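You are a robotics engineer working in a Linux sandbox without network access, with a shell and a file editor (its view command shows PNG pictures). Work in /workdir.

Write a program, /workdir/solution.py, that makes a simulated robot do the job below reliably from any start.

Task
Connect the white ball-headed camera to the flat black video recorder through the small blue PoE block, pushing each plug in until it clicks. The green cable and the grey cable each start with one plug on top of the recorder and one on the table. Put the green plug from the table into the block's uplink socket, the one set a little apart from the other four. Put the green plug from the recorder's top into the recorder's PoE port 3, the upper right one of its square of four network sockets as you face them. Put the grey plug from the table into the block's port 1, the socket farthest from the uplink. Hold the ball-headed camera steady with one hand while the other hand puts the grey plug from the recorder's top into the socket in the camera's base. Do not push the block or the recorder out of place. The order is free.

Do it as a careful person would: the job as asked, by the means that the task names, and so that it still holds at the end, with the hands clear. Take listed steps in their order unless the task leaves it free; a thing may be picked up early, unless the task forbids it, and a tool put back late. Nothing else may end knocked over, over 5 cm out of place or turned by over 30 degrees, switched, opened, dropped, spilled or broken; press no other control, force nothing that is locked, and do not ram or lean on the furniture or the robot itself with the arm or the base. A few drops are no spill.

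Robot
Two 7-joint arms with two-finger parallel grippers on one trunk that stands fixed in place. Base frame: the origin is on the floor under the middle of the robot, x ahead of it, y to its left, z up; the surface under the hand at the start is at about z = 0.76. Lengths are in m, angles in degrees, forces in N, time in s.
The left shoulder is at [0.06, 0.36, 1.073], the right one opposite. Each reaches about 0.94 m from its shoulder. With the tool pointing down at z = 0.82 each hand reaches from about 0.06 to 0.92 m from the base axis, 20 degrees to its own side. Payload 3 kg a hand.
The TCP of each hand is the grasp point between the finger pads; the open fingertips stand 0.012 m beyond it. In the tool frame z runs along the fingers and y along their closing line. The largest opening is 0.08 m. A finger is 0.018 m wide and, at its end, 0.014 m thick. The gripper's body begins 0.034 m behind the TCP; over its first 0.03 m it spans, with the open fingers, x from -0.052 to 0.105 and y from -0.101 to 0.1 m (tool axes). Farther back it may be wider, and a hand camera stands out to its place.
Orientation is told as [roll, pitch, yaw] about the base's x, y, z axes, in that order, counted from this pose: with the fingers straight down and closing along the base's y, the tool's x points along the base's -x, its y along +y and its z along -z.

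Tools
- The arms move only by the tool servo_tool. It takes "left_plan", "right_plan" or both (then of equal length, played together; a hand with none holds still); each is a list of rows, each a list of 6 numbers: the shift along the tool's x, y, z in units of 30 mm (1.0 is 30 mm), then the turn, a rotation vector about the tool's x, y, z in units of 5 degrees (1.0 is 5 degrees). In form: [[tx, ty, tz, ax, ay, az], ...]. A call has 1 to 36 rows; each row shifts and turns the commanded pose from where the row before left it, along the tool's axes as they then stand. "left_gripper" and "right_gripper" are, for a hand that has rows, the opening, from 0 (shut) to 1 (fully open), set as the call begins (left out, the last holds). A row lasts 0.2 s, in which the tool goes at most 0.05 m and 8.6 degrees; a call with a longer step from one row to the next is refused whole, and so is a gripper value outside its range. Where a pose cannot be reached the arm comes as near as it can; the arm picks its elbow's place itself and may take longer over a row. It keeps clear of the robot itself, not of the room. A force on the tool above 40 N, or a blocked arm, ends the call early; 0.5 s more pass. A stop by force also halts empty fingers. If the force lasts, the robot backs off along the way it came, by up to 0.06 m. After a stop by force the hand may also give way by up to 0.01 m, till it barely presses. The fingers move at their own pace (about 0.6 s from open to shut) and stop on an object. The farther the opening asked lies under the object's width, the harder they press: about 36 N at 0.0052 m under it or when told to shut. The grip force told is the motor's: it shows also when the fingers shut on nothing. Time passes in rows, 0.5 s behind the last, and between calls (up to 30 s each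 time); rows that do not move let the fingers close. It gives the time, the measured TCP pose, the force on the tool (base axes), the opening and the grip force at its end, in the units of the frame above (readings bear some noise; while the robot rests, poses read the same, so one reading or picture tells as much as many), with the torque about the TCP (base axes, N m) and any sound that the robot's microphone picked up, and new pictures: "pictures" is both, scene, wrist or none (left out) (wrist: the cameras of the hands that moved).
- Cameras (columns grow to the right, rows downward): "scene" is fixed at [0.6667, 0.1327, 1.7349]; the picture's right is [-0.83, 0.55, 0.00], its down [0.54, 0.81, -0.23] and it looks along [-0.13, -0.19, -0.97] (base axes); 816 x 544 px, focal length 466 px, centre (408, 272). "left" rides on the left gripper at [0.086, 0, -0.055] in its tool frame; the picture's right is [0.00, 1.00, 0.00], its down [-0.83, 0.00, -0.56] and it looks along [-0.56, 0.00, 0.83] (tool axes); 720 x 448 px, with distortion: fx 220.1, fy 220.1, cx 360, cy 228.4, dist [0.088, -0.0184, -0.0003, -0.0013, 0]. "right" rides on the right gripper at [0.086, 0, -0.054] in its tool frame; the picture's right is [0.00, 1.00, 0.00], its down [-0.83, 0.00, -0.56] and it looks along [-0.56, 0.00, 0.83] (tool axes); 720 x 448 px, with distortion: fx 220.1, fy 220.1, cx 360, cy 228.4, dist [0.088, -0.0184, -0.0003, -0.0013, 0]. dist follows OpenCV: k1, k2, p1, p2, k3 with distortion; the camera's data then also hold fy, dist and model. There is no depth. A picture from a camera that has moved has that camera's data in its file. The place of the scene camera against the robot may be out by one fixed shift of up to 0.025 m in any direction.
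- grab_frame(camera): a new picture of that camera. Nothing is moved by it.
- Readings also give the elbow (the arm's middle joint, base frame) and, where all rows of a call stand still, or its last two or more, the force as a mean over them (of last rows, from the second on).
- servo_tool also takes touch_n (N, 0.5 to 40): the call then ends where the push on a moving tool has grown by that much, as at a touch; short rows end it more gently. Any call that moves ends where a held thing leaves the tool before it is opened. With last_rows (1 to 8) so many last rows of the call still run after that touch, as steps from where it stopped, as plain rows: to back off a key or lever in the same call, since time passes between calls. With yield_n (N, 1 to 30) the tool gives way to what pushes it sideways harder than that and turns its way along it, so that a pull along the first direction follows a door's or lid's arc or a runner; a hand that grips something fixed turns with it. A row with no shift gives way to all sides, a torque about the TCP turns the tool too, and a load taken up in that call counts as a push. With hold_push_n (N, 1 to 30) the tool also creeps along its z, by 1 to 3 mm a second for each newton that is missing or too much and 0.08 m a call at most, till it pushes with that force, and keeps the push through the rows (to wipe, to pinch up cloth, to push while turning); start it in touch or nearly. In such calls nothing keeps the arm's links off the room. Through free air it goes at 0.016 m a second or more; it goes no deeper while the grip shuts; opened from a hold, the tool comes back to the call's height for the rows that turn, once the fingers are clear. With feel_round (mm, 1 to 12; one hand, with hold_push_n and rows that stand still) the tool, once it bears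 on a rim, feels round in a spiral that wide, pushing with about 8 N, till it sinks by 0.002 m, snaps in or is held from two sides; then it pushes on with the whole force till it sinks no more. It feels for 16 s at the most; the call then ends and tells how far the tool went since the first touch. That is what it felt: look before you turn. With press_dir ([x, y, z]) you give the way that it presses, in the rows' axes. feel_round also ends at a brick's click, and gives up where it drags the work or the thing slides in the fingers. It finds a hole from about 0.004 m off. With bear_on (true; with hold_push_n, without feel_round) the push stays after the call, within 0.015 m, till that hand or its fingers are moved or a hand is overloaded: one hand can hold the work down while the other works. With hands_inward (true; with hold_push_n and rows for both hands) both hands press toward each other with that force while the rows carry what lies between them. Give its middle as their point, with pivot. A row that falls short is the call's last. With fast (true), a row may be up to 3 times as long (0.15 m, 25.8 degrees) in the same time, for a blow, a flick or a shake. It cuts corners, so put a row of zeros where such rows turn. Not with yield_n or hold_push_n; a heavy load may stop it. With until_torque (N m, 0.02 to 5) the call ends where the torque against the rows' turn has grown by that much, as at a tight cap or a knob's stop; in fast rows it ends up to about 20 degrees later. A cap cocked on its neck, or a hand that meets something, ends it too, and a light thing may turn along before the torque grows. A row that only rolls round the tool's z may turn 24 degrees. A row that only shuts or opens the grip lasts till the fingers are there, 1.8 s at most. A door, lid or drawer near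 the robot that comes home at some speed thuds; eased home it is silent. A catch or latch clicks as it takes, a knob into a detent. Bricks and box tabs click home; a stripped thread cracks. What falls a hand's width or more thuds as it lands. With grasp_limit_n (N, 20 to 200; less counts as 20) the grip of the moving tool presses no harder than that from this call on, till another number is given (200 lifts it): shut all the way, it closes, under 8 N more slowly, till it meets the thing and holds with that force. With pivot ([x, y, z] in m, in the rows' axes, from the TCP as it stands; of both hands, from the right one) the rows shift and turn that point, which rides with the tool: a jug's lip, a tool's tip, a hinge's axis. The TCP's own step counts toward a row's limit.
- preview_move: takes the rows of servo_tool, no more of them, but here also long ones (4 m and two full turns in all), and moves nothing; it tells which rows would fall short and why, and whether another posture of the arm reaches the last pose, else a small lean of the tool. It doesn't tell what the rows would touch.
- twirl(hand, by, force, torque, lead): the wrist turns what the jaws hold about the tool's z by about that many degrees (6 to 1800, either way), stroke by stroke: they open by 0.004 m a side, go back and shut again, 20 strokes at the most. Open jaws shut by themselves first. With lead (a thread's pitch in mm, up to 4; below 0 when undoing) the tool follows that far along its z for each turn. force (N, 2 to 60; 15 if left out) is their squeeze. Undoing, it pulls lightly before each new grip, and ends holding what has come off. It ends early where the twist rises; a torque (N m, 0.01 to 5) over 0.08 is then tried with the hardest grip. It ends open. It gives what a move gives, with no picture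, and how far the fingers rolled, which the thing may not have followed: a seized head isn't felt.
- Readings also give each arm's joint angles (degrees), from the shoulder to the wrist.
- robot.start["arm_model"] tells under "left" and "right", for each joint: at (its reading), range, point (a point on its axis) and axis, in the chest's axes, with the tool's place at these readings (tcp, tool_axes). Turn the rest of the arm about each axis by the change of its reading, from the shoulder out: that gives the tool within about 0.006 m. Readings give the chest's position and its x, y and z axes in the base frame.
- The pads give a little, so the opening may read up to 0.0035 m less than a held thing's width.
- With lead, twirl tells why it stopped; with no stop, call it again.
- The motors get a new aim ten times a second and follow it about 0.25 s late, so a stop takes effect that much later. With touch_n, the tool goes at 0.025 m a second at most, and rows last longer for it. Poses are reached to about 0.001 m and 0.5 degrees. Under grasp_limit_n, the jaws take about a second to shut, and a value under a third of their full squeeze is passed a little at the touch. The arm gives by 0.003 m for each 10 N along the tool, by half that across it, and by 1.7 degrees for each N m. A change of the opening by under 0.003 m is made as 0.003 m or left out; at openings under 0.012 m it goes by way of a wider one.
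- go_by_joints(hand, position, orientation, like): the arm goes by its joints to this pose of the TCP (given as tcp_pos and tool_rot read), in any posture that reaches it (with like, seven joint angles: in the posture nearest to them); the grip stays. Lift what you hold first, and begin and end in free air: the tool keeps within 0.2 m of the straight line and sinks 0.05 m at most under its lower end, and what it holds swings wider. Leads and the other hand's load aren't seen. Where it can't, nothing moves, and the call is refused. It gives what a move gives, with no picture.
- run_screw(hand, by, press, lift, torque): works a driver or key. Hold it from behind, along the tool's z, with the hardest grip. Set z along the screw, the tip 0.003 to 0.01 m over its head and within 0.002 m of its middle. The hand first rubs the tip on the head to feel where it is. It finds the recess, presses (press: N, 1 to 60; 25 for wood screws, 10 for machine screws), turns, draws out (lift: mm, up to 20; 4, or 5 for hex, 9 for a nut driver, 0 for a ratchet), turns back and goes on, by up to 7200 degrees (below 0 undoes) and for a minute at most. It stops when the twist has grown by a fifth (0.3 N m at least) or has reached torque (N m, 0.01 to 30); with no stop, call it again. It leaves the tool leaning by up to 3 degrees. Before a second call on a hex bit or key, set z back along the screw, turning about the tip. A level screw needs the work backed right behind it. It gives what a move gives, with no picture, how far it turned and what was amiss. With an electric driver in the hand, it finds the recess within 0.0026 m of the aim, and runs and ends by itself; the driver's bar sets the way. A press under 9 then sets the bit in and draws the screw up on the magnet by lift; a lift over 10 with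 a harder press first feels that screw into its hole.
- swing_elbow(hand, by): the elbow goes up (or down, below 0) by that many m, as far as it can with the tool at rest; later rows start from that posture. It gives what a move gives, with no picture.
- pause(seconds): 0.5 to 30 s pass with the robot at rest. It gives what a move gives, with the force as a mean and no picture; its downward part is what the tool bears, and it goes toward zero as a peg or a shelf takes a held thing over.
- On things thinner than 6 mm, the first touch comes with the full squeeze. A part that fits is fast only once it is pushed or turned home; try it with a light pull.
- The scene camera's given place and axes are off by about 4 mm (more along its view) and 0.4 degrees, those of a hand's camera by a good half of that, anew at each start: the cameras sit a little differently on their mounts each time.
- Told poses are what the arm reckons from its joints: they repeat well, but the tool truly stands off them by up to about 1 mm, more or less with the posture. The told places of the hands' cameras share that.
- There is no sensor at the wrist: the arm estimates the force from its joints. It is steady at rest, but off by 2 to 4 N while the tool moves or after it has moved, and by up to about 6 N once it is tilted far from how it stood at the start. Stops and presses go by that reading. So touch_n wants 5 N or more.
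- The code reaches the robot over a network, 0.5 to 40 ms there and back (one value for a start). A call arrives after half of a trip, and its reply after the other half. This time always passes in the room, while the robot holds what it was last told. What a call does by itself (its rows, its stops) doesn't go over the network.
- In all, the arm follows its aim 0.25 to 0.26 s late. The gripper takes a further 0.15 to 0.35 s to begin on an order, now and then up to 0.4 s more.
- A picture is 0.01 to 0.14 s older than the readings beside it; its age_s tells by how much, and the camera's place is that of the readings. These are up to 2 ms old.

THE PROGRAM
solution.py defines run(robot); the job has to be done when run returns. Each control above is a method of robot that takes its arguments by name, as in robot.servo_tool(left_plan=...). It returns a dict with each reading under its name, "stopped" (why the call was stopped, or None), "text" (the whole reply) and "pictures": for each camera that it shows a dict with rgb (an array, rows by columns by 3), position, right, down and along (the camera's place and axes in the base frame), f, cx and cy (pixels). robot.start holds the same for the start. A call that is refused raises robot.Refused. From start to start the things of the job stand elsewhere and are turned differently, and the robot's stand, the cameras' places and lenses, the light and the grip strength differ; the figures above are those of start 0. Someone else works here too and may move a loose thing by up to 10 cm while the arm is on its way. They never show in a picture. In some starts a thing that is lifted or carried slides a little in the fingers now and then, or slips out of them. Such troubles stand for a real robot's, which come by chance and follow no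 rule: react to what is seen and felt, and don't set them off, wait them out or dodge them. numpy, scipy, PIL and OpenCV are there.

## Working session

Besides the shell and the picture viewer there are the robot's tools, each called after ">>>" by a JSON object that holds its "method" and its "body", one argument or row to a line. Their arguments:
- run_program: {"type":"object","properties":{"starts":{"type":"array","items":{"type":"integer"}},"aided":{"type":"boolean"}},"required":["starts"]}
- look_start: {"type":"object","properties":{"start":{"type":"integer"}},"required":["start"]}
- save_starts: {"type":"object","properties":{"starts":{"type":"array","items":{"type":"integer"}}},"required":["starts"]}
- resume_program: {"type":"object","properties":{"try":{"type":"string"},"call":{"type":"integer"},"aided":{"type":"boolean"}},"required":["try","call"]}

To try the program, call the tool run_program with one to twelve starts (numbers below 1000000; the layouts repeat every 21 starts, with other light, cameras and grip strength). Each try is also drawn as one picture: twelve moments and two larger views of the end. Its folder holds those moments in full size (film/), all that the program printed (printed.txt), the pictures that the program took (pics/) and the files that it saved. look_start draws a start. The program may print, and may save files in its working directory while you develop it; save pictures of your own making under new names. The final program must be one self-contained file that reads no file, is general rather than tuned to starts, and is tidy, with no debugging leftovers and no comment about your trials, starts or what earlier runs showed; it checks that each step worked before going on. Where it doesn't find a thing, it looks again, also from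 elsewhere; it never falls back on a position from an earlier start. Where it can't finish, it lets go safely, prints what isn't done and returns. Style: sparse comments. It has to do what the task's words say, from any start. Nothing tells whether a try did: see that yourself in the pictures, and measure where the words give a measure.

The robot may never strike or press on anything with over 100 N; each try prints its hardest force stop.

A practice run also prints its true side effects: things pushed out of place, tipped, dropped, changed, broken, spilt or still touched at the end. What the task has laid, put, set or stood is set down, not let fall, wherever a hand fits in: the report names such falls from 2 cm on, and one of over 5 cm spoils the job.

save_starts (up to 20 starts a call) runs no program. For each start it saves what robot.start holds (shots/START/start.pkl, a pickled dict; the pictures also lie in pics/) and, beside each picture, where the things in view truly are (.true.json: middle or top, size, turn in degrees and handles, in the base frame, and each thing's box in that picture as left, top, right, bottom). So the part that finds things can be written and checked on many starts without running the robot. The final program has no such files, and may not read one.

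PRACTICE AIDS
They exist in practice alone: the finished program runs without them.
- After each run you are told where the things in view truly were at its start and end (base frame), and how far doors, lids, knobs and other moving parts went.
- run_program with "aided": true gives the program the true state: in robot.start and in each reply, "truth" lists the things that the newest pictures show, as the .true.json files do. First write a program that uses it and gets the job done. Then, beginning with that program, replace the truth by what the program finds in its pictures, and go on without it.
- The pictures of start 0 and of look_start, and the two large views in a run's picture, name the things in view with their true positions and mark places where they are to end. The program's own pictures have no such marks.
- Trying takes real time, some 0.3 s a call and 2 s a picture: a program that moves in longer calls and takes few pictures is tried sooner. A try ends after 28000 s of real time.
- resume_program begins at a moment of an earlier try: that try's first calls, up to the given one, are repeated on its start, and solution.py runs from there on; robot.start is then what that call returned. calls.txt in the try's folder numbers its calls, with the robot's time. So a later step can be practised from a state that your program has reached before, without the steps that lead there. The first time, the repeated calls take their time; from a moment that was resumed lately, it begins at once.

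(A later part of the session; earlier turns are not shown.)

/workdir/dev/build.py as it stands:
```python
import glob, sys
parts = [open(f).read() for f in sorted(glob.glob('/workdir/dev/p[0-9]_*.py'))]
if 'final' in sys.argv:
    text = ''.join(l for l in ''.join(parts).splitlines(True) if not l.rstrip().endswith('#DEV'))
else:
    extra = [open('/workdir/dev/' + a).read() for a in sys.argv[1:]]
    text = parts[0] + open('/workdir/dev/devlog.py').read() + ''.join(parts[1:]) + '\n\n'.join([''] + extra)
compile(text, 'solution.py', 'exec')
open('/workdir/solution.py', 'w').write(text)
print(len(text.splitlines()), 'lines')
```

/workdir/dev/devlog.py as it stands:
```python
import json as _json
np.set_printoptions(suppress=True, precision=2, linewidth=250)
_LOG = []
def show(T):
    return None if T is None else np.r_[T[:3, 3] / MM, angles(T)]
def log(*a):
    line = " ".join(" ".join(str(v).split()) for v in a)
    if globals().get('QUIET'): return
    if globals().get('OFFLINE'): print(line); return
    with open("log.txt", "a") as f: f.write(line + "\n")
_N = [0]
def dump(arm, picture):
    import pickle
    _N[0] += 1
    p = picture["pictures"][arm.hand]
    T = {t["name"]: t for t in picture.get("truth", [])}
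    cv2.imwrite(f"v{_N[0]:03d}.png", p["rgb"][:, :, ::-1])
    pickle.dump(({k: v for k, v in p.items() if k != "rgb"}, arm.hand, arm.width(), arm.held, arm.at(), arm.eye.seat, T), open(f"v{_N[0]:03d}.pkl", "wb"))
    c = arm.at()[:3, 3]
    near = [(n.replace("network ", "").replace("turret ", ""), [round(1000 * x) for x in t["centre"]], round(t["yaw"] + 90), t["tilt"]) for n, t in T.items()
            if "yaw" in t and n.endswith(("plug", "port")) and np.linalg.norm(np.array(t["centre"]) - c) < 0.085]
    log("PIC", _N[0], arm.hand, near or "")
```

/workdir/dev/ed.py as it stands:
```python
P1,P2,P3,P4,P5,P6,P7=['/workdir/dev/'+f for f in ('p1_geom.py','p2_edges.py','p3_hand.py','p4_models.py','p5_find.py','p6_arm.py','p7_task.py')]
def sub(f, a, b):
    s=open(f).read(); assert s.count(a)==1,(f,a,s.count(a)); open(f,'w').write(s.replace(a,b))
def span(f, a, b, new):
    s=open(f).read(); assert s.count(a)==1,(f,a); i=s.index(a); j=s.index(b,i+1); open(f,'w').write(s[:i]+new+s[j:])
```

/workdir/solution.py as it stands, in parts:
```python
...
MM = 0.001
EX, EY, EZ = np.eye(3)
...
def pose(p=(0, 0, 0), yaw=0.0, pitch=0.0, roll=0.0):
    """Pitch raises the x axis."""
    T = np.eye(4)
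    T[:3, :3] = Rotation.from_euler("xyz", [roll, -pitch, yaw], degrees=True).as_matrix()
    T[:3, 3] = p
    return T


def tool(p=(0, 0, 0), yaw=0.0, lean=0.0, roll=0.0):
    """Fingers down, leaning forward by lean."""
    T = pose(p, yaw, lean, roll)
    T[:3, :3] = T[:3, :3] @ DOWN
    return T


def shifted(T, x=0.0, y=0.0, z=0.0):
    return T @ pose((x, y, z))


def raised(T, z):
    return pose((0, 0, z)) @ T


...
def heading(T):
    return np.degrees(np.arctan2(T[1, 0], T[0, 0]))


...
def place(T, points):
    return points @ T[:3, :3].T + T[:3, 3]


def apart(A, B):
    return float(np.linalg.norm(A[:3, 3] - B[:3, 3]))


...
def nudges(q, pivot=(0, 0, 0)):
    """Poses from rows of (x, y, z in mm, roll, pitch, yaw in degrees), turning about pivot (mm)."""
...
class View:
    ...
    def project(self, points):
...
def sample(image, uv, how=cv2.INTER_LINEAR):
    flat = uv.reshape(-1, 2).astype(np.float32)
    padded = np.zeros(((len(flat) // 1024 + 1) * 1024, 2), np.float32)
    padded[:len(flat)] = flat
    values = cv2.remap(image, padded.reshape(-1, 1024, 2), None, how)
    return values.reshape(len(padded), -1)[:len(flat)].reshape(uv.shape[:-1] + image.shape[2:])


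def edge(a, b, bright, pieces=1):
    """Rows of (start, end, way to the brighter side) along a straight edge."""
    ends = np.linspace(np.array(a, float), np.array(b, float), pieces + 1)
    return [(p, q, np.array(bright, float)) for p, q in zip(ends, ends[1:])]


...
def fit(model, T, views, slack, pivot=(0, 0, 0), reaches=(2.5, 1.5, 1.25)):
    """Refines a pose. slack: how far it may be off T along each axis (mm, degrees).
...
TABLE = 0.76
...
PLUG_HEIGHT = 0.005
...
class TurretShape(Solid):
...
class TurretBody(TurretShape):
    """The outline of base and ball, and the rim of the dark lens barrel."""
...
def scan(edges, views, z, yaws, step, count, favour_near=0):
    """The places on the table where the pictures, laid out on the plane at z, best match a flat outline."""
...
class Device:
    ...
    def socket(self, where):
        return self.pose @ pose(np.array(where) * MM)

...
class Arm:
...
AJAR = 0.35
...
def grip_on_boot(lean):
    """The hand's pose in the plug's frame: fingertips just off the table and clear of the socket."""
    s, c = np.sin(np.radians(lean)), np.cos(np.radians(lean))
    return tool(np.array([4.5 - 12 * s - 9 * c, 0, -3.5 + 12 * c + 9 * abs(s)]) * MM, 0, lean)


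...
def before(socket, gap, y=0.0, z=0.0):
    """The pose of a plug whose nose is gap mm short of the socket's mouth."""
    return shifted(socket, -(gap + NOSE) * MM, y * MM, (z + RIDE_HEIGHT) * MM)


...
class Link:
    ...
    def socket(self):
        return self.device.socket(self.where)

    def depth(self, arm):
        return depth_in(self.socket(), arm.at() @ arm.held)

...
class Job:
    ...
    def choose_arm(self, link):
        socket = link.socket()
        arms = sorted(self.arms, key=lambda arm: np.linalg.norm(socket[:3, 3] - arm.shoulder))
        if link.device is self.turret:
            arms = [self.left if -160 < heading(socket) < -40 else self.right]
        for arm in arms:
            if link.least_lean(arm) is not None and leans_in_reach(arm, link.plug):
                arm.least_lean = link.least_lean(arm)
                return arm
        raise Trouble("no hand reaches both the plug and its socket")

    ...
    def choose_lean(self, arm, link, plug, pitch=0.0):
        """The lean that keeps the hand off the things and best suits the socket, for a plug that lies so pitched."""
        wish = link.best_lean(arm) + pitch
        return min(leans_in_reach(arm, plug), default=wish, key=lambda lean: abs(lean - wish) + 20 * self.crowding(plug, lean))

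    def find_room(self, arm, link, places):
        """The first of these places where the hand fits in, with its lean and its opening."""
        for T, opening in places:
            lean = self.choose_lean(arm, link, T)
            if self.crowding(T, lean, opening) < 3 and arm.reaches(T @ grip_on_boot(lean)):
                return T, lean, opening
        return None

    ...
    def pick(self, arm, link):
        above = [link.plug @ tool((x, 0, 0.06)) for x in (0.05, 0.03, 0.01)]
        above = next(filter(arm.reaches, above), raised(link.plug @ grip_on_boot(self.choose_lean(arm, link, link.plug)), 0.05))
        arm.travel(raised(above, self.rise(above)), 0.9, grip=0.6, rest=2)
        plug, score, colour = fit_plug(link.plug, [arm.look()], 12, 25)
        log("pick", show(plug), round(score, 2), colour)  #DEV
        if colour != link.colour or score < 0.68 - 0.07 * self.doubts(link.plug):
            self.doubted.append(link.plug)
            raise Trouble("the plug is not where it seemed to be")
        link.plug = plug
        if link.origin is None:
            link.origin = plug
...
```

```bash
cd /workdir; cp dev/p*.py dev/bak/; python3 dev/build.py final; python3 -m pyflakes solution.py 2>&1 | head; awk 'length>125{print FILENAME": "FNR": "length}' solution.py; sed -n '/^# -* edges/,/^# -* finding/p' solution.py | head -0; sed -n 86,470p solution.py
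```

```text
1237 lines
python3.13: No module named pyflakes
solution.py: 304: 130
solution.py: 378: 128
solution.py: 957: 127
solution.py: 970: 134
solution.py: 990: 142
solution.py: 1002: 128
solution.py: 1098: 129

# ---------------------------------------------------------------- pictures and edge fitting

class View:
    """A picture with the pose of its camera (axes: right, down, along)."""

    def __init__(self, picture, camera=None):
        self.camera = self.told_camera(picture) if camera is None else camera
        self.rgb = np.asarray(picture["rgb"], np.float32)
        self.focal = np.array([picture["f"], picture.get("fy", picture["f"])])
        self.centre = np.array([picture["cx"], picture["cy"]])
        self.dist = np.asarray(picture.get("dist", np.zeros(5)), float)
        self.grey = cv2.GaussianBlur(self.rgb @ np.float32([0.3, 0.55, 0.15]), (0, 0), 0.6)
        self.free = np.ones(self.grey.shape, np.float32)
        self.slopes = {}

    @staticmethod
    def told_camera(picture):
        u, _, v = np.linalg.svd(np.array([picture[k] for k in ("right", "down", "along")], float).T)
        camera = pose(picture["position"])
        camera[:3, :3] = u @ v
        return camera

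    def project(self, points):
        q = (points - self.camera[:3, 3]) @ self.camera[:3, :3]
        depth = np.maximum(q[..., 2], 1e-3)
        x, y = q[..., 0] / depth, q[..., 1] / depth
        r = np.minimum(x * x + y * y, 4.0)
        k1, k2, p1, p2 = self.dist[:4]
        gain = 1 + r * (k1 + r * k2)
        u = x * gain + 2 * p1 * x * y + p2 * (r + 2 * x * x)
        v = y * gain + 2 * p2 * x * y + p1 * (r + 2 * y * y)
        return np.clip(np.stack([u, v], -1) * self.focal + self.centre, -5000, 5000)

    def cover(self, points):
        """Marks what lies behind the hull of these points as not seen."""
        hull = cv2.convexHull(np.round(self.project(points)).astype(np.int32))
        cv2.fillConvexPoly(self.free, hull, 0.0)

    def slope(self, blur):
        """The brightness gradient, squashed to a length below one."""
        if blur not in self.slopes:
            image = cv2.GaussianBlur(np.sqrt(self.grey + 10), (0, 0), blur)
            g = np.dstack([cv2.Sobel(image, -1, 1, 0), cv2.Sobel(image, -1, 0, 1)]) / 8
            self.slopes[blur] = g / (np.linalg.norm(g, axis=2, keepdims=True) + 0.25 / (0.5 + blur))
        return self.slopes[blur]


def sample(image, uv, how=cv2.INTER_LINEAR):
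    flat = uv.reshape(-1, 2).astype(np.float32)
    padded = np.zeros(((len(flat) // 1024 + 1) * 1024, 2), np.float32)
    padded[:len(flat)] = flat
    values = cv2.remap(image, padded.reshape(-1, 1024, 2), None, how)
    return values.reshape(len(padded), -1)[:len(flat)].reshape(uv.shape[:-1] + image.shape[2:])


def edge(a, b, bright, pieces=1):
    """Rows of (start, end, way to the brighter side) along a straight edge."""
    ends = np.linspace(np.array(a, float), np.array(b, float), pieces + 1)
    return [(p, q, np.array(bright, float)) for p, q in zip(ends, ends[1:])]


def mirrored(edges):
    return edges + [tuple(v * [1, -1, 1] for v in e) for e in edges]


def corners(low, high):
    return np.array(list(itertools.product(*zip(low, high))), float) * MM


class Model:
    """Edges that are taken to be in sight."""

    def __init__(self, edges):
        self.edges = np.array(edges) * MM
        self.size = len(edges)

    def seen(self, T, view):
        return self.edges


class Solid(Model):
    """A bright thing of which the outline counts: the creases that a line of sight passes by."""
    margin, depth = 0.3, 40.0

    def holds(self, x, y, z):
        raise NotImplementedError

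    def creases(self, eye):
        return self.edges / MM

    def seen(self, T, view):
        eye = place(inv(T), view.camera[:3, 3]) / MM
        edges = self.creases(eye)
        beside = edges[:, :2].mean(1) - self.margin * edges[:, 2]
        rays = (eye - beside) / np.linalg.norm(eye - beside, axis=1, keepdims=True)
        points = beside[:, None] + np.linspace(-self.depth, self.depth, 160)[:, None] * rays[:, None]
        return edges[~self.holds(*np.moveaxis(points, -1, 0)).any(1)] * MM


def in_picture(edges, T, view):
    """Middles, half spans and bright-side normals, in pixels, of edges at one pose or many."""
    R, p = T[..., :3, :3], T[..., None, :3, 3]
    middle = edges[:, :2].mean(1)
    a, b, c = (view.project(v @ np.swapaxes(R, -1, -2) + p) for v in (edges[:, 0], edges[:, 1], middle + edges[:, 2]))
    middle, half = (a + b) / 2, (b - a) / 2
    normal = half[..., ::-1] * [1, -1] / (np.linalg.norm(half, axis=-1, keepdims=True) + 1e-9)
    return middle, half, normal * np.sign(((c - middle) * normal).sum(-1, keepdims=True))


def agreement(model, poses, views, blur=0.5):
    """For each pose, how well the pictures bear out the model's edges, from -1 to 1."""
    total, count = np.zeros(len(poses)), np.zeros(len(poses))
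    for view in views:
        edges = model.seen(poses[len(poses) // 2], view)
        for i in range(0, len(poses), 4000):
            middle, half, normal = in_picture(edges, poses[i:i + 4000], view)
            for along in (-0.5, 0.5):
                uv = middle + along * half
                free = sample(view.free, uv)
                total[i:i + 4000] += (free * (sample(view.slope(blur), uv) * normal).sum(-1)).sum(-1)
                count[i:i + 4000] += free.sum(-1)
    return total / np.maximum(count, model.size * len(views))


def search(model, T, views, blur=0.5, pivot=(0, 0, 0), **spans):
    """The best pose on a grid around T; spans are x=(reach, step) and so on, in mm and degrees."""
    axes = []
    for name in ("x", "y", "z", "roll", "pitch", "yaw"):
        reach, step = spans.get(name, (0, 1))
        axes.append(np.arange(-round(reach / step), round(reach / step) + 1) * step)
    poses = T @ nudges(np.stack(np.meshgrid(*axes, indexing="ij"), -1).reshape(-1, 6), pivot)
    scores = agreement(model, poses, views, blur)
    return poses[scores.argmax()], scores.max()


def find_edges(edges, T, view, reach):
    """Where each edge truly lies in the picture, with its normal and a weight."""
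    middle, half, normal = in_picture(edges, T, view)
    steps = np.arange(-reach - 0.75, reach + 0.76, 0.25)
    uv = (middle[:, None, None] + np.linspace(-0.85, 0.85, 7)[:, None, None] * half[:, None, None]
          + steps[:, None] * normal[:, None, None])
    profile = sample(view.grey, uv, cv2.INTER_CUBIC).mean(1)
    slope, steps = profile[:, 4:] - profile[:, :-4], steps[2:-2]
    inner = slope[:, 1:-1]
    peaks = np.where((inner >= slope[:, :-2]) & (inner >= slope[:, 2:]), inner, 0)
    peaks = peaks * np.exp(-0.5 * (steps[1:-1] / reach) ** 2)
    k, rows = peaks.argmax(1) + 1, np.arange(len(edges))
    before, top, after = slope[rows, k - 1], slope[rows, k], slope[rows, k + 1]
    offset = steps[k] + 0.125 * np.clip((after - before) / np.maximum(2 * top - before - after, 1e-6), -1, 1)
    contrast = np.maximum(peaks.max(1), 0) / np.sqrt(np.maximum(profile[rows, k + 2], 0) + 20)
    length = 2 * np.linalg.norm(half, axis=1)
    free = sample(view.free, uv[:, ::3, len(steps) // 2 + 2]).min(1) > 0.99
    weight = contrast ** 2 / (contrast ** 2 + 0.5) * np.minimum(length / 6, 1) * free
    return middle + offset[:, None] * normal, normal, weight, free


def fit(model, T, views, slack, pivot=(0, 0, 0), reaches=(2.5, 1.5, 1.25)):
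    """Refines a pose. slack: how far it may be off T along each axis (mm, degrees).

    Gives the pose and the share of the visible edges that were found in place."""
    slack = np.maximum(np.array(slack, float), 1e-4)
    q = np.zeros(6)
    probes = np.vstack([np.zeros(6), 0.01 * np.eye(6)])
    for reach in reaches:
        now = T @ nudges(q, pivot)[0]
        sets = [(view, model.seen(now, view)) for view in views]
        found = [find_edges(edges, now, view, reach) for view, edges in sets]
        target, normal, weight, free = (np.concatenate(part) for part in zip(*found))
        for _ in range(4):
            poses = T @ nudges(q + probes, pivot)
            middle = np.concatenate([in_picture(edges, poses, view)[0] for view, edges in sets], 1)
            miss = ((middle - target) * normal).sum(-1)
            J = (miss[1:] - miss[0]).T / 0.01
            w = weight / (1 + (miss[0] / (0.3 * reach)) ** 2) / 0.25 ** 2
            q = q - np.linalg.solve(J.T @ (w[:, None] * J) + np.diag(slack ** -2), J.T @ (w * miss[0]) + q / slack ** 2)
    good = (np.abs(miss[0]) < 0.8) & (weight > 0.15)
    return T @ nudges(q, pivot)[0], good.sum() / max(free.sum(), model.size / 2)


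# ---------------------------------------------------------------- the hand cameras

def finger_model(width):
    h = width / MM / 2
    return Model(mirrored(
        edge((8.7, h + 9.73, -3), (8.7, h + 9.73, 9), EY, 3)
        + edge((8.7, h + 14.76, -3), (8.7, h + 14.76, 9), -EY, 2)
        + edge((8.7, h + 9.5, 10.45), (8.7, h + 13, 10.45), -EZ)
        + edge((-7, h + 8.5, -5.17), (7, h + 8.5, -5.17), EY - EZ, 3)
        + edge((9.5, h + 15.44, -5.5), (9.5, h + 24.91, -19.5), -EY, 3)
        + edge((10, h + 25.96, -22), (10, h + 25.96, -28), -EY)))


class Eye:
    """A hand camera, its seat on the hand measured from the open fingers in its own picture."""

    def __init__(self, picture, hand_pose, width):
        view, model = View(picture), finger_model(width)
        fits = []
        for depth in range(-12, 13, 6):
            guess = pose(depth * MM * view.camera[:3, 2]) @ hand_pose
            guess, _ = search(model, guess, [view], 1.2, x=(7, 1.4), y=(7, 0.7), z=(7, 0.7))
            T, share = fit(model, guess, [view], (2.5, 2.5, 2.5, 0.3, 0.3, 0.3))
            fits.append((share + agreement(model, T[None], [view], 0.8)[0] - 5 * apart(T, hand_pose), T))
        _, seen = max(fits, key=lambda found: found[0])
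        self.seat = inv(seen) @ view.camera

    def view(self, picture, hand, width):
        view = View(picture, hand @ self.seat)
        view.hand = hand
        h = width / MM / 2
        for side in (1, -1):
            tip = corners((-9.5, h - 0.4, -7), (9.5, h + 16, 12.5)) * [1, side, 1]
            arm = corners((-11, h + 8, -7), (11, h + 17, -5)) * [1, side, 1]
            root = corners((-13, h + 5, -36), (13, h + 28, -19)) * [1, side, 1]
            view.cover(place(hand, tip))
            view.cover(place(hand, np.vstack([arm, root])))
        view.cover(place(hand, corners((-50, -100, -36), (14, 100, -34))))
        links = np.array([(9.5, side * (h + y), z) for side in (1, -1) for y, z in ((12, 0), (12, 4), (16, -12), (18, -15))]) * MM
        view.white = sample(view.rgb, view.project(place(hand, links))).mean(0) + 1
        return view


# ---------------------------------------------------------------- the things

TABLE = 0.76
RECORDER_HEIGHT = 0.047
PLUG_HEIGHT = 0.005


def outline(x0, x1, y0, y1, z, pieces):
    return (edge((x0, y0 + 3, z), (x0, y1 - 3, z), EX + EZ, pieces) + edge((x1, y0 + 3, z), (x1, y1 - 3, z), -EX, pieces)
            + edge((x0 + 3, y0, z), (x1 - 3, y0, z), EY, pieces) + edge((x0 + 3, y1, z), (x1 - 3, y1, z), -EY, pieces))


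def ring(centre, radius, axis, lift=0.0, pieces=28):
    axis = axis / np.linalg.norm(axis)
    u = np.cross(axis, EY + 0.01 * EX)
    u /= np.linalg.norm(u)
    turn = np.linspace(0, 2 * np.pi, pieces + 1)[:, None]
    out = np.cos(turn) * u + np.sin(turn) * np.cross(axis, u)
    points = np.array(centre) + radius * out
    return [(points[i], points[i + 1], lift * axis - (out[i] + out[i + 1]) / 2) for i in range(pieces)]


def hole(half, top, bottom):
    return (mirrored(edge((0, half, bottom + 0.8), (0, half, 1.5), EY))
            + edge((0, -2.5, top), (0, 2.5, top), EZ) + edge((0, -5, bottom), (0, 5, bottom), -EZ, 2))


def rim(half, top, bottom):
    return (mirrored(edge((0, half, -5), (0, half, 5), -EY, 2))
            + edge((0, -6.5, top), (0, 6.5, top), -EZ, 2) + edge((0, -6.5, bottom), (0, 6.5, bottom), EZ, 2))


def set_at(edges, where, up=1):
    flip = np.array([1, 1, up])
    return [(a * flip + where, b * flip + where, bright * flip) for a, b, bright in edges]


class TurretShape(Solid):
    BASE, BASE_TOP, BALL, BALL_HEIGHT, MOUTH, HOUSING = 48.5, 22.8, 36.5, 51.5, -62.8, 14.1
    margin, depth = 1.2, 110.0

    def __init__(self):
        x, y, z = self.MOUTH, self.HOUSING, self.BASE_TOP
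        super().__init__(ring((0, 0, z), self.BASE, EZ, -1) + ring((0, 0, 0), self.BASE, EZ, 1) + mirrored(
            edge((x, y, z), (-47, y, z), -EY - EZ, 2) + edge((x, y, 0), (-47, y, 0), EZ - EY, 2)
            + edge((x, y, 1), (x, y, z - 1), EX - EY, 3)
            + edge((x, 0, z), (x, y - 1, z), EX - EZ, 2) + edge((x, 0, 0), (x, y - 1, 0), EX + EZ, 2)))
        self.size = 48

    def holds(self, x, y, z):
        base = (np.hypot(x, y) < self.BASE) | (x > self.MOUTH) & (x < 0) & (abs(y) < self.HOUSING)
        ball = x ** 2 + y ** 2 + (z - self.BALL_HEIGHT) ** 2 < self.BALL ** 2
        lens = (x + 18) ** 2 + y ** 2 + (z - self.BALL_HEIGHT - 6) ** 2 < 27 ** 2
        return base & (z > 0) & (z < self.BASE_TOP) | ball | lens


class TurretBody(TurretShape):
    """The outline of base and ball, and the rim of the dark lens barrel."""
    CENTRE, AXIS = TurretShape.BALL_HEIGHT * EZ, np.array([-0.955, 0, 0.297])

    def creases(self, eye):
        way = eye - self.CENTRE
        near = self.BALL ** 2 / (way @ way)
        ball = ring(self.CENTRE + near * way, self.BALL * np.sqrt(1 - near), way, 0, 20)
        return np.concatenate([self.edges / MM, ball])

    def seen(self, T, view):
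        way = place(inv(T), view.camera[:3, 3]) / MM - self.CENTRE
        way /= np.linalg.norm(way)
        lip, root = (np.array(ring(self.CENTRE + d * self.AXIS, 21.3, self.AXIS, 0, 16)) * [[1], [1], [-1]] for d in (36, 29.6))
        lip = lip[(lip[:, 2] @ way < 0) & (self.AXIS @ way > 0.2)]
        root = root[(root[:, 2] @ way > 0) & ((root[:, 0] - self.CENTRE) @ way > 0.25 * self.BALL)]
        return np.concatenate([super().seen(T, view), lip * MM, root * MM])


class TurretFront(TurretShape):
    """The base's outline together with the socket."""

    def __init__(self):
        super().__init__()
        x, y, z = self.MOUTH, self.HOUSING, self.BASE_TOP
        self.marks = np.array(set_at(HOLE, TURRET_SOCKET) * 2 + edge((x, 1 - y, z), (x, y - 1, z), EZ, 4)) * MM

    def seen(self, T, view):
        return np.concatenate([super().seen(T, view), self.marks])


class PlugFront(Solid):
    """The nose, the latch, the boot's front edge and its label's rim, as they show between the fingers."""

    def __init__(self):
        def top(x, y):
            return x, y, self.latch(x)
        super().__init__(mirrored(
            edge((10, 5.8, 2.7), (22, 5.8, 2.7), -EY - EZ) + edge((22.5, 3.7, 2.7), (22.5, 5.4, 2.7), -EX - EZ)
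            + edge(top(22.5, 0), top(22.5, 2.7), -EX - EZ) * 2 + edge(top(13, 3.05), top(22, 3.05), -EY - EZ)
            + edge((22.5, 3.05, 3), top(22.5, 3.05), -EX - EY)
            + edge(top(4.5, 0), top(4.5, 1.4), EX - EZ) * 2 + edge(top(12.5, 2), top(12.5, 3), EX - EZ)
            + edge((12.5, 3.05, 4), top(12.5, 3.05), EX - EY) + edge((4.5, 1.6, 6), top(4.5, 1.6), EX - EY)))
        self.label = np.array(edge((-6.5, -3.4, 4.95), (-6.5, 3.4, 4.95), EX + EZ, 2)
                              + edge((-8.5, -3.4, 4.7), (-8.5, 3.4, 4.7), -EX - EZ, 2)) * MM
        self.boot = np.array(edge((1, -5.5, 4.65), (1, 5.5, 4.65), EX + EZ, 2)) * MM
        self.size = 10

    def seen(self, T, view):
        x, _, z = place(inv(T), view.camera[:3, 3])
        mirrors = z < -0.29 * x
        return np.concatenate([super().seen(T, view), self.label] + ([] if mirrors else [self.boot]))

    @staticmethod
    def latch(x):
        return 4.3 + 0.16 * (22.5 - x)

    def holds(self, x, y, z):
        y = abs(y)
        latch = (z < self.latch(x)) & ((x > 12.5) & (y < 3.05) | (x > 4.5) & (y < 1.6))
        return (x > -11) & (x < 22.5) & (z > -5) & ((x < 2) & (y < 6.7) & (z < 5) | (y < 5.8) & (z < 2.7) | latch)


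class RibbedPlug(PlugFront):
    """With the grooves behind the boot, which tell a slide from a turn."""
    grooves = np.array([e for x in (-13.3, -15.65, -17.95, -20.1, -22.7) for side in (-1, 1) for e in edge(
        (x + 0.55 * side, -2, 6.55 + 0.16 * x), (x + 0.55 * side, 2, 6.55 + 0.16 * x), side * EX)]) * MM

    def seen(self, T, view):
        return np.concatenate([super().seen(T, view), self.grooves])


HOLE = hole(6.2, 5.55, -4.8)
MOUTH = Model(mirrored(edge((0, 6.2, -1), (0, 6.2, 2), EY) + edge((0, 0, 5.55), (0, 2.5, 5.55), EZ)
                       + edge((0, 3.9, 2.8), (0, 5.7, 2.8), EZ) + edge((0, 3.3, 3.2), (0, 3.3, 5.1), EY)))
NOSE = 22.5
PLUG = Model(mirrored(
    edge((6, 5.8, 2.7), (21, 5.8, 2.7), -EY, 3) + edge((-9, 6.75, 3.5), (1, 6.75, 3.5), -EY, 2)
    + edge((-12, 5.5, 1), (-22, 3.9, 0), -EY, 2) + edge((-24, 2.75, 0), (-30, 2.75, 0), -EY)
    + edge((NOSE, 3.7, 2.7), (NOSE, 5.4, 2.7), -EX - EZ) + edge((NOSE, 0, 4.3), (NOSE, 2.6, 4.3), -EX - EZ)))
PLUG_FRONT, RIBBED_PLUG = PlugFront(), RibbedPlug()
PLUG_BOXES = (((-30, -6.5, -5), (4, 6.5, 5.5)), ((0, -6.3, -4), (NOSE, 6.3, 3.3)),
              ((4, -3.6, 0), (NOSE, 3.6, 5)), ((4, -2.2, 0), (6, 2.2, 7.8)))

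UPLINK, BLOCK_PORT_1 = (-40, -43, 14.4), (-40, 47, 14.4)
BLOCK_TOP = outline(-40, 39, -63, 63, 30, 8)
BLOCK_FACE = Model(edge((-40, -60, 30), (-40, 60, 30), EZ, 8) + [
    e for y in (-43, -13, 7, 27, 47) for e in set_at(rim(8.15, 6.85, -6.85) + HOLE, (-40, y, 14.4))])

RECORDER_PORT_3 = (-143, 129, 31.2)
RECORDER_TOP = outline(-142.5, 142.5, -187.5, 187.5, 47, 20)
RECORDER_FACE = Model(set_at(
    [e for y in (0, 17) for z, up in ((0, 1), (-13.8, -1)) for e in set_at(HOLE, (0, y, z), up)]
    + edge((0, 25.2, -19), (0, 25.2, 5), -EY, 3) + edge((0, -8.2, -19), (0, -8.2, 5), EY, 3)
    + edge((0, -7, -20.4), (0, 24, -20.4), EZ, 3) + edge((0, -7, 6.6), (0, 24, 6.6), -EZ, 3)
    + edge((0, -70, 15), (0, 55, 15), EZ, 8) + edge((0, -70, -27.7), (0, 55, -27.7), EZ, 8)
    + edge((0, 55, -23), (0, 55, 10), -EY, 3), RECORDER_PORT_3))

TURRET_SOCKET = (TurretShape.MOUTH, 0, 10.5)


# ---------------------------------------------------------------- finding

def scan(edges, views, z, yaws, step, count, favour_near=0):
    """The places on the table where the pictures, laid out on the plane at z, best match a flat outline."""
    xs, ys = np.arange(0.3, 1.12, step), np.arange(-0.62, 0.62, step)
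```

```bash
cd /workdir; python3 - <<'E'
import ast,re,collections
s=open('solution.py').read(); t=ast.parse(s)
words=collections.Counter(re.findall(r'[A-Za-z_]\w*',s))
for n in ast.walk(t):
    if isinstance(n,(ast.FunctionDef,ast.ClassDef)) and words[n.name]<2: print('unused def',n.name)
    if isinstance(n,ast.Name) and isinstance(n.ctx,ast.Store) and words[n.id]<2: print('unused name',n.id,n.lineno)
    if isinstance(n,ast.FunctionDef):
        st={m.id for m in ast.walk(n) if isinstance(m,ast.Name) and isinstance(m.ctx,ast.Store)}|{a.arg for a in n.args.args}
        ld={m.id for m in ast.walk(n) if isinstance(m,ast.Name) and isinstance(m.ctx,ast.Load)}
        for v in st-ld-{'_','self','cls'}: print('unused local',n.name,v)
for i,l in enumerate(s.splitlines(),1):
    if len(l)>120: print(i,len(l),l.strip()[:200])
E
```

```text
unused local seen view
unused local seen T
unused local holds y
unused local holds z
unused local holds x
unused local creases eye
unused local pushed where
unused local pushed arm
304 130 links = np.array([(9.5, side * (h + y), z) for side in (1, -1) for y, z in ((12, 0), (12, 4), (16, -12), (18, -15))]) * MM
317 121 return (edge((x0, y0 + 3, z), (x0, y1 - 3, z), EX + EZ, pieces) + edge((x1, y0 + 3, z), (x1, y1 - 3, z), -EX, pieces)
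378 128 lip, root = (np.array(ring(self.CENTRE + d * self.AXIS, 21.3, self.AXIS, 0, 16)) * [[1], [1], [-1]] for d in (36, 29.6))
491 123 scores.append(sum(cv2.filter2D(field[..., k], -1, kernel[..., k], borderType=cv2.BORDER_CONSTANT) for k in (0, 1)))
530 121 guesses = [raised(T, -self.height) for T in scan(self.top, views, TABLE + self.height, self.yaws, self.step, 12)]
532 125 guesses = [search(self.body, T @ pose(yaw=turn), views, 1.0, x=span, y=span) for T in guesses for turn in self.turns]
555 123 (T, share), *rivals = [fit(self.face, shifted(guess, y=k * self.spacing), views, (2, 2, 1, 0.15, 0.15, 1.5), where)
645 122 view = min(views, key=lambda view: apart(view.camera, guess) - sample(view.free, view.project(guess[None, :3, 3]))[0])
957 127 return min(leans_in_reach(arm, plug), default=wish, key=lambda lean: abs(lean - wish) + 20 * self.crowding(plug, lean))
970 134 arm.move(at_least(arm.aim, high[2, 3]), at_least(high, arm.aim[2, 3]), raised(over, -0.028), pace=0.025, grip=opening, rest=2)
990 142 pull = pose(min((pose(yaw=way)[:3, 0] * length for way in range(0, 360, 15) for length in np.arange(0.04, 0.22, 0.02)), key=drawback))
1002 128 above = next(filter(arm.reaches, above), raised(link.plug @ grip_on_boot(self.choose_lean(arm, link, link.plug)), 0.05))
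1011 125 room = self.find_room(arm, link, [(plug @ nudges((0, 0, 0, 0, 0, twist), Arm.GRIP_POINT)[0], AJAR + abs(twist) / 120)
1048 121 ways = [self.turret.pose @ tool((0, 0, TurretShape.BALL_HEIGHT * MM), 180, lean, roll) for roll in (15, -15)]
1098 129 spots = [pose((*before(link.socket(), gap)[:2, 3], TABLE + PLUG_HEIGHT), heading(link.socket())) for gap in (35, 25, 15)]
1129 123 if self.rig.clicks > clicks or link.depth(arm) < least or aim - gone > min(1.5 + depth / 8, 4) or shoved > 4.5:
```

```bash
cd /workdir; python3 - <<'E'
exec(open('/workdir/dev/ed.py').read())
sub(P3,'''        links = np.array([(9.5, side * (h + y), z) for side in (1, -1) for y, z in ((12, 0), (12, 4), (16, -12), (18, -15))]) * MM
        view.white = sample(view.rgb, view.project(place(hand, links))).mean(0) + 1
''','''        white = [(9.5, side * (h + y), z) for side in (1, -1) for y, z in ((12, 0), (12, 4), (16, -12), (18, -15))]
        view.white = sample(view.rgb, view.project(place(hand, np.array(white) * MM))).mean(0) + 1
''')
sub(P4,'''    return (edge((x0, y0 + 3, z), (x0, y1 - 3, z), EX + EZ, pieces) + edge((x1, y0 + 3, z), (x1, y1 - 3, z), -EX, pieces)
            + edge((x0 + 3, y0, z), (x1 - 3, y0, z), EY, pieces) + edge((x0 + 3, y1, z), (x1 - 3, y1, z), -EY, pieces))
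''','''    return (edge((x0, y0 + 3, z), (x0, y1 - 3, z), EX + EZ, pieces)
            + edge((x1, y0 + 3, z), (x1, y1 - 3, z), -EX, pieces)
            + edge((x0 + 3, y0, z), (x1 - 3, y0, z), EY, pieces)
            + edge((x0 + 3, y1, z), (x1 - 3, y1, z), -EY, pieces))
''')
sub(P4,'''* [[1], [1], [-1]] for d in (36, 29.6))''','''* [[1], [1], [-1]]
                     for d in (36, 29.6))''')
sub(P5,'''borderType=cv2.BORDER_CONSTANT) for k in (0, 1)))''','''borderType=cv2.BORDER_CONSTANT)
                          for k in (0, 1)))''')
sub(P5,'''        guesses = [raised(T, -self.height) for T in scan(self.top, views, TABLE + self.height, self.yaws, self.step, 12)]
''','''        tops = scan(self.top, views, TABLE + self.height, self.yaws, self.step, 12)
        guesses = [raised(T, -self.height) for T in tops]
''')
sub(P5,'''x=span, y=span) for T in guesses for turn in self.turns]''','''x=span, y=span)
                   for T in guesses for turn in self.turns]''')
sub(P5,'''        (T, share), *rivals = [fit(self.face, shifted(guess, y=k * self.spacing), views, (2, 2, 1, 0.15, 0.15, 1.5), where)
                               for k in (0, -1, 1)]
''','''        guesses = [shifted(guess, y=k * self.spacing) for k in (0, -1, 1)]
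        (T, share), *rivals = [fit(self.face, guess, views, (2, 2, 1, 0.15, 0.15, 1.5), where) for guess in guesses]
''')
sub(P5,'''    view = min(views, key=lambda view: apart(view.camera, guess) - sample(view.free, view.project(guess[None, :3, 3]))[0])
''','''    middle = guess[None, :3, 3]
    view = min(views, key=lambda view: apart(view.camera, guess) - sample(view.free, view.project(middle))[0])
''')
sub(P7,'''default=wish, key=lambda lean''','''default=wish,
                   key=lambda lean''')
sub(P7,'''raised(over, -0.028), pace=0.025, grip''','''raised(over, -0.028),
                 pace=0.025, grip''')
sub(P7,'''        pull = pose(min((pose(yaw=way)[:3, 0] * length for way in range(0, 360, 15) for length in np.arange(0.04, 0.22, 0.02)), key=drawback))
''','''        pulls = [pose(yaw=way)[:3, 0] * length for way in range(0, 360, 15) for length in np.arange(0.04, 0.22, 0.02)]
        pull = pose(min(pulls, key=drawback))
''')
sub(P7,'''        above = [link.plug @ tool((x, 0, 0.06)) for x in (0.05, 0.03, 0.01)]
        above = next(filter(arm.reaches, above), raised(link.plug @ grip_on_boot(self.choose_lean(arm, link, link.plug)), 0.05))
''','''        upright = [link.plug @ tool((x, 0, 0.06)) for x in (0.05, 0.03, 0.01)]
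        leaning = raised(link.plug @ grip_on_boot(self.choose_lean(arm, link, link.plug)), 0.05)
        above = next(filter(arm.reaches, upright), leaning)
''')
sub(P7,'''        room = self.find_room(arm, link, [(plug @ nudges((0, 0, 0, 0, 0, twist), Arm.GRIP_POINT)[0], AJAR + abs(twist) / 120)
                                          for twist in (0, -10, 10, -20, 20)])
''','''        ways = [(plug @ nudges((0, 0, 0, 0, 0, twist), Arm.GRIP_POINT)[0], AJAR + abs(twist) / 120)
                for twist in (0, -10, 10, -20, 20)]
        room = self.find_room(arm, link, ways)
''')
sub(P7,'''            ways = [self.turret.pose @ tool((0, 0, TurretShape.BALL_HEIGHT * MM), 180, lean, roll) for roll in (15, -15)]
''','''            ways = [self.turret.pose @ tool(TurretBody.CENTRE * MM, 180, lean, roll) for roll in (15, -15)]
''')
sub(P7,'''        spots = [pose((*before(link.socket(), gap)[:2, 3], TABLE + PLUG_HEIGHT), heading(link.socket())) for gap in (35, 25, 15)]
''','''        socket = link.socket()
        spots = [pose((*before(socket, gap)[:2, 3], TABLE + PLUG_HEIGHT), heading(socket)) for gap in (35, 25, 15)]
''')
sub(P7,'''            if self.rig.clicks > clicks or link.depth(arm) < least or aim - gone > min(1.5 + depth / 8, 4) or shoved > 4.5:
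''','''            stuck = link.depth(arm) < least or aim - gone > min(1.5 + depth / 8, 4) or shoved > 4.5
            if stuck or self.rig.clicks > clicks:
''')
E
python3 dev/build.py final; awk 'length>120{print FNR": "length}' solution.py; for f in runs/0[2-4]*/log.txt; do c=$(grep -c " snap" $f); [ $c -gt 4 ] && echo $f $c; done; grep -ho "  [a-z ,]*  *$" runs/0[2-4]*/log.txt | sort | uniq -c | sort -rn | head; grep -n "truth\|log(\|dump(\|open(" solution.py
```

```text
1251 lines
  11172     
    351   snap  
      9   thud  
```

```bash
cd /workdir; grep -H " thud" runs/0[2-4]*/log.txt | cut -c1-190; sed -n '/^# -* the job/,$p' solution.py | sed -n 1,60p
```

```text
runs/020_start9/log.txt:go right 165.5 [623. -73.18 868.12 0.03 20.1 -0.04] err [ 0.4 -0.12 0.18] 0.2 F [ 0.6 0.2 -0.3] 0.0174 0.0  thud  
runs/021_start12/log.txt:go right 178.8 [ 729.7 -140.26 869.91 -0.37 19.95 0.09] err [-0.1 -0.04 0.19] 0.3 F [1.7 0. 1.1] 0.0174 0.1  thud  
runs/021_start9/log.txt:go right 167.4 [622.46 -72.94 868.08 -0.06 20.13 0.11] err [ 0.04 -0.76 0.52] 0.2 F [ 0.1 -2.5 0.2] 0.0174 0.1  thud  
runs/022_start42/log.txt:go right 179.7 [501.8 -29.9 818.42 4.45 20.62 -0.1 ] err [ 70.6 -88.4 51.28] 2.0 F [-3.2 -0.2 0.6] 0.0 30.4 stopped in row 13 (right hand): the held thing left the t
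runs/023_start12/log.txt:go right 184.3 [671.52 -70.49 869.57 -0.37 20.24 0.1 ] err [-0.32 0.09 -0.27] 0.2 F [ 0.7 -0.4 -0.1] 0.0174 0.0  thud  
runs/023_start14/log.txt:go right 182.9 [570.19 -70.31 867.97 0.05 20.23 0.12] err [0.21 0.71 0.23] 0.1 F [ 0.4 -1.4 0. ] 0.0175 0.0  thud  
runs/023_start15/log.txt:go right 185.1 [613.78 39.13 868.61 0.18 20.31 0.08] err [-0.08 0.47 -0.41] 0.4 F [-1.2 1.7 -0.3] 0.0174 0.0  thud  
runs/024_start12/log.txt:go right 181.0 [671.11 -70.24 869.97 -0.63 20.32 0.02] err [-0.01 -0.16 0.03] 0.3 F [2.7 0. 1.4] 0.0172 0.0  thud  
runs/024_start42/log.txt:go right 292.4 [ 450. -420. 1000. 0. -0. 0.] err [-0.3 0.3 -0.2] 0.3 F [0.6 2.1 1.3] 0.0242 0.1  thud  
runs/024_start9/log.txt:go right 193.7 [ 661.43 -119.35 868.07 -0.18 20.17 0.01] err [-0.13 0.05 -0.37] 0.1 F [-1.7 1.2 -3. ] 0.0174 0.0  thud  
# ---------------------------------------------------------------- the job

SEATED = 13.0
RIDE_HEIGHT = -1.2
LEANS = range(-10, 30)
SLANT, MOST_SLANT, SAG = 3.0, 7.5, 4.0
TRIES = 8
AJAR = 0.35
SURE = 0.77
SURVEYS = ((0.62, 0.21, 1.0, SURE), (0.70, 0.15, 0.98, 0.74), (0.55, 0.32, 1.0, 0.7), (0.72, 0.33, 0.95, 0.62))
STEPS = ((4, 1.5), (8, 4.5), (14, 7), (15, 8), (16, 8), (17, 8), (18, 8))
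OFFSETS = ((0, 0), (0, 0.3), (0, 0), (0.5, 0.2), (-0.5, 0.2), (0, -0.5))


def grip_on_boot(lean):
    """The hand's pose in the plug's frame: fingertips just off the table and clear of the socket."""
    s, c = np.sin(np.radians(lean)), np.cos(np.radians(lean))
    return tool(np.array([4.5 - 12 * s - 9 * c, 0, -3.5 + 12 * c + 9 * abs(s)]) * MM, 0, lean)


def leans_in_reach(arm, *plugs, leans=LEANS):
    return [lean for lean in leans if all(arm.reaches(plug @ grip_on_boot(lean)) for plug in plugs)]


def before(socket, gap, y=0.0, z=0.0):
    """The pose of a plug whose nose is gap mm short of the socket's mouth."""
    return shifted(socket, -(gap + NOSE) * MM, y * MM, (z + RIDE_HEIGHT) * MM)


def depth_in(socket, plug):
    return place(inv(socket) @ plug, NOSE * MM * EX)[0] / MM


class Link:
    """One plug and the socket that it belongs in."""

    def __init__(self, words, colour, on_recorder, device, where):
        self.words, self.colour, self.on_recorder, self.device, self.where = words, colour, on_recorder, device, where
        self.plug, self.origin, self.grip, self.done = None, None, None, False

    def socket(self):
        return self.device.socket(self.where)

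    def depth(self, arm):
        return depth_in(self.socket(), arm.at() @ arm.held)

    def least_lean(self, arm):
        """The least lean at which this hand can push the plug home, if there is one."""
        ends = before(self.socket(), 2 - SEATED), before(self.socket(), 25)
        return min(leans_in_reach(arm, *ends, leans=range(self.device.least_lean, 34)), default=None)

    def best_lean(self, arm):
        return max(self.device.best_lean, arm.least_lean + 4)


class Job:
    def __init__(self, robot):
        self.rig = Rig(robot)
        self.left, self.right = self.arms = [Arm(self.rig, hand) for hand in HANDS]
        self.block, self.recorder, self.turret = self.devices = Block(), Recorder(), Turret()
```

```bash
cd /workdir; python3 - <<'E'
exec(open('/workdir/dev/ed.py').read())
span(P7,'SEATED = 13.0','def grip_on_boot','''SEATED = 13.0  # mm from the socket's mouth to a latched plug's nose
RIDE_HEIGHT = -1.2  # mm from the socket's middle to the plug's
LEANS = range(-10, 30)
SLANT, MOST_SLANT, SAG = 3.0, 7.5, 4.0  # degrees by which a plug's nose points up
TRIES = 8
AJAR = 0.35
SURE = 0.77
SURVEYS = ((0.62, 0.21, 1.0, SURE), (0.70, 0.15, 0.98, 0.74), (0.55, 0.32, 1.0, 0.7), (0.72, 0.33, 0.95, 0.62))
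STEPS = ((4, 1.5), (8, 4.5), (14, 7), (15, 8), (16, 8), (17, 8), (18, 8))  # depth aimed at, least depth reached
OFFSETS = ((0, 0), (0, 0.3), (0, 0), (0.5, 0.2), (-0.5, 0.2), (0, -0.5))  # sideways and up, for each new push


''')
E
python3 dev/build.py final; cp dev/p*.py dev/bak/; cp solution.py dev/final1.py
```

```text
1251 lines
```

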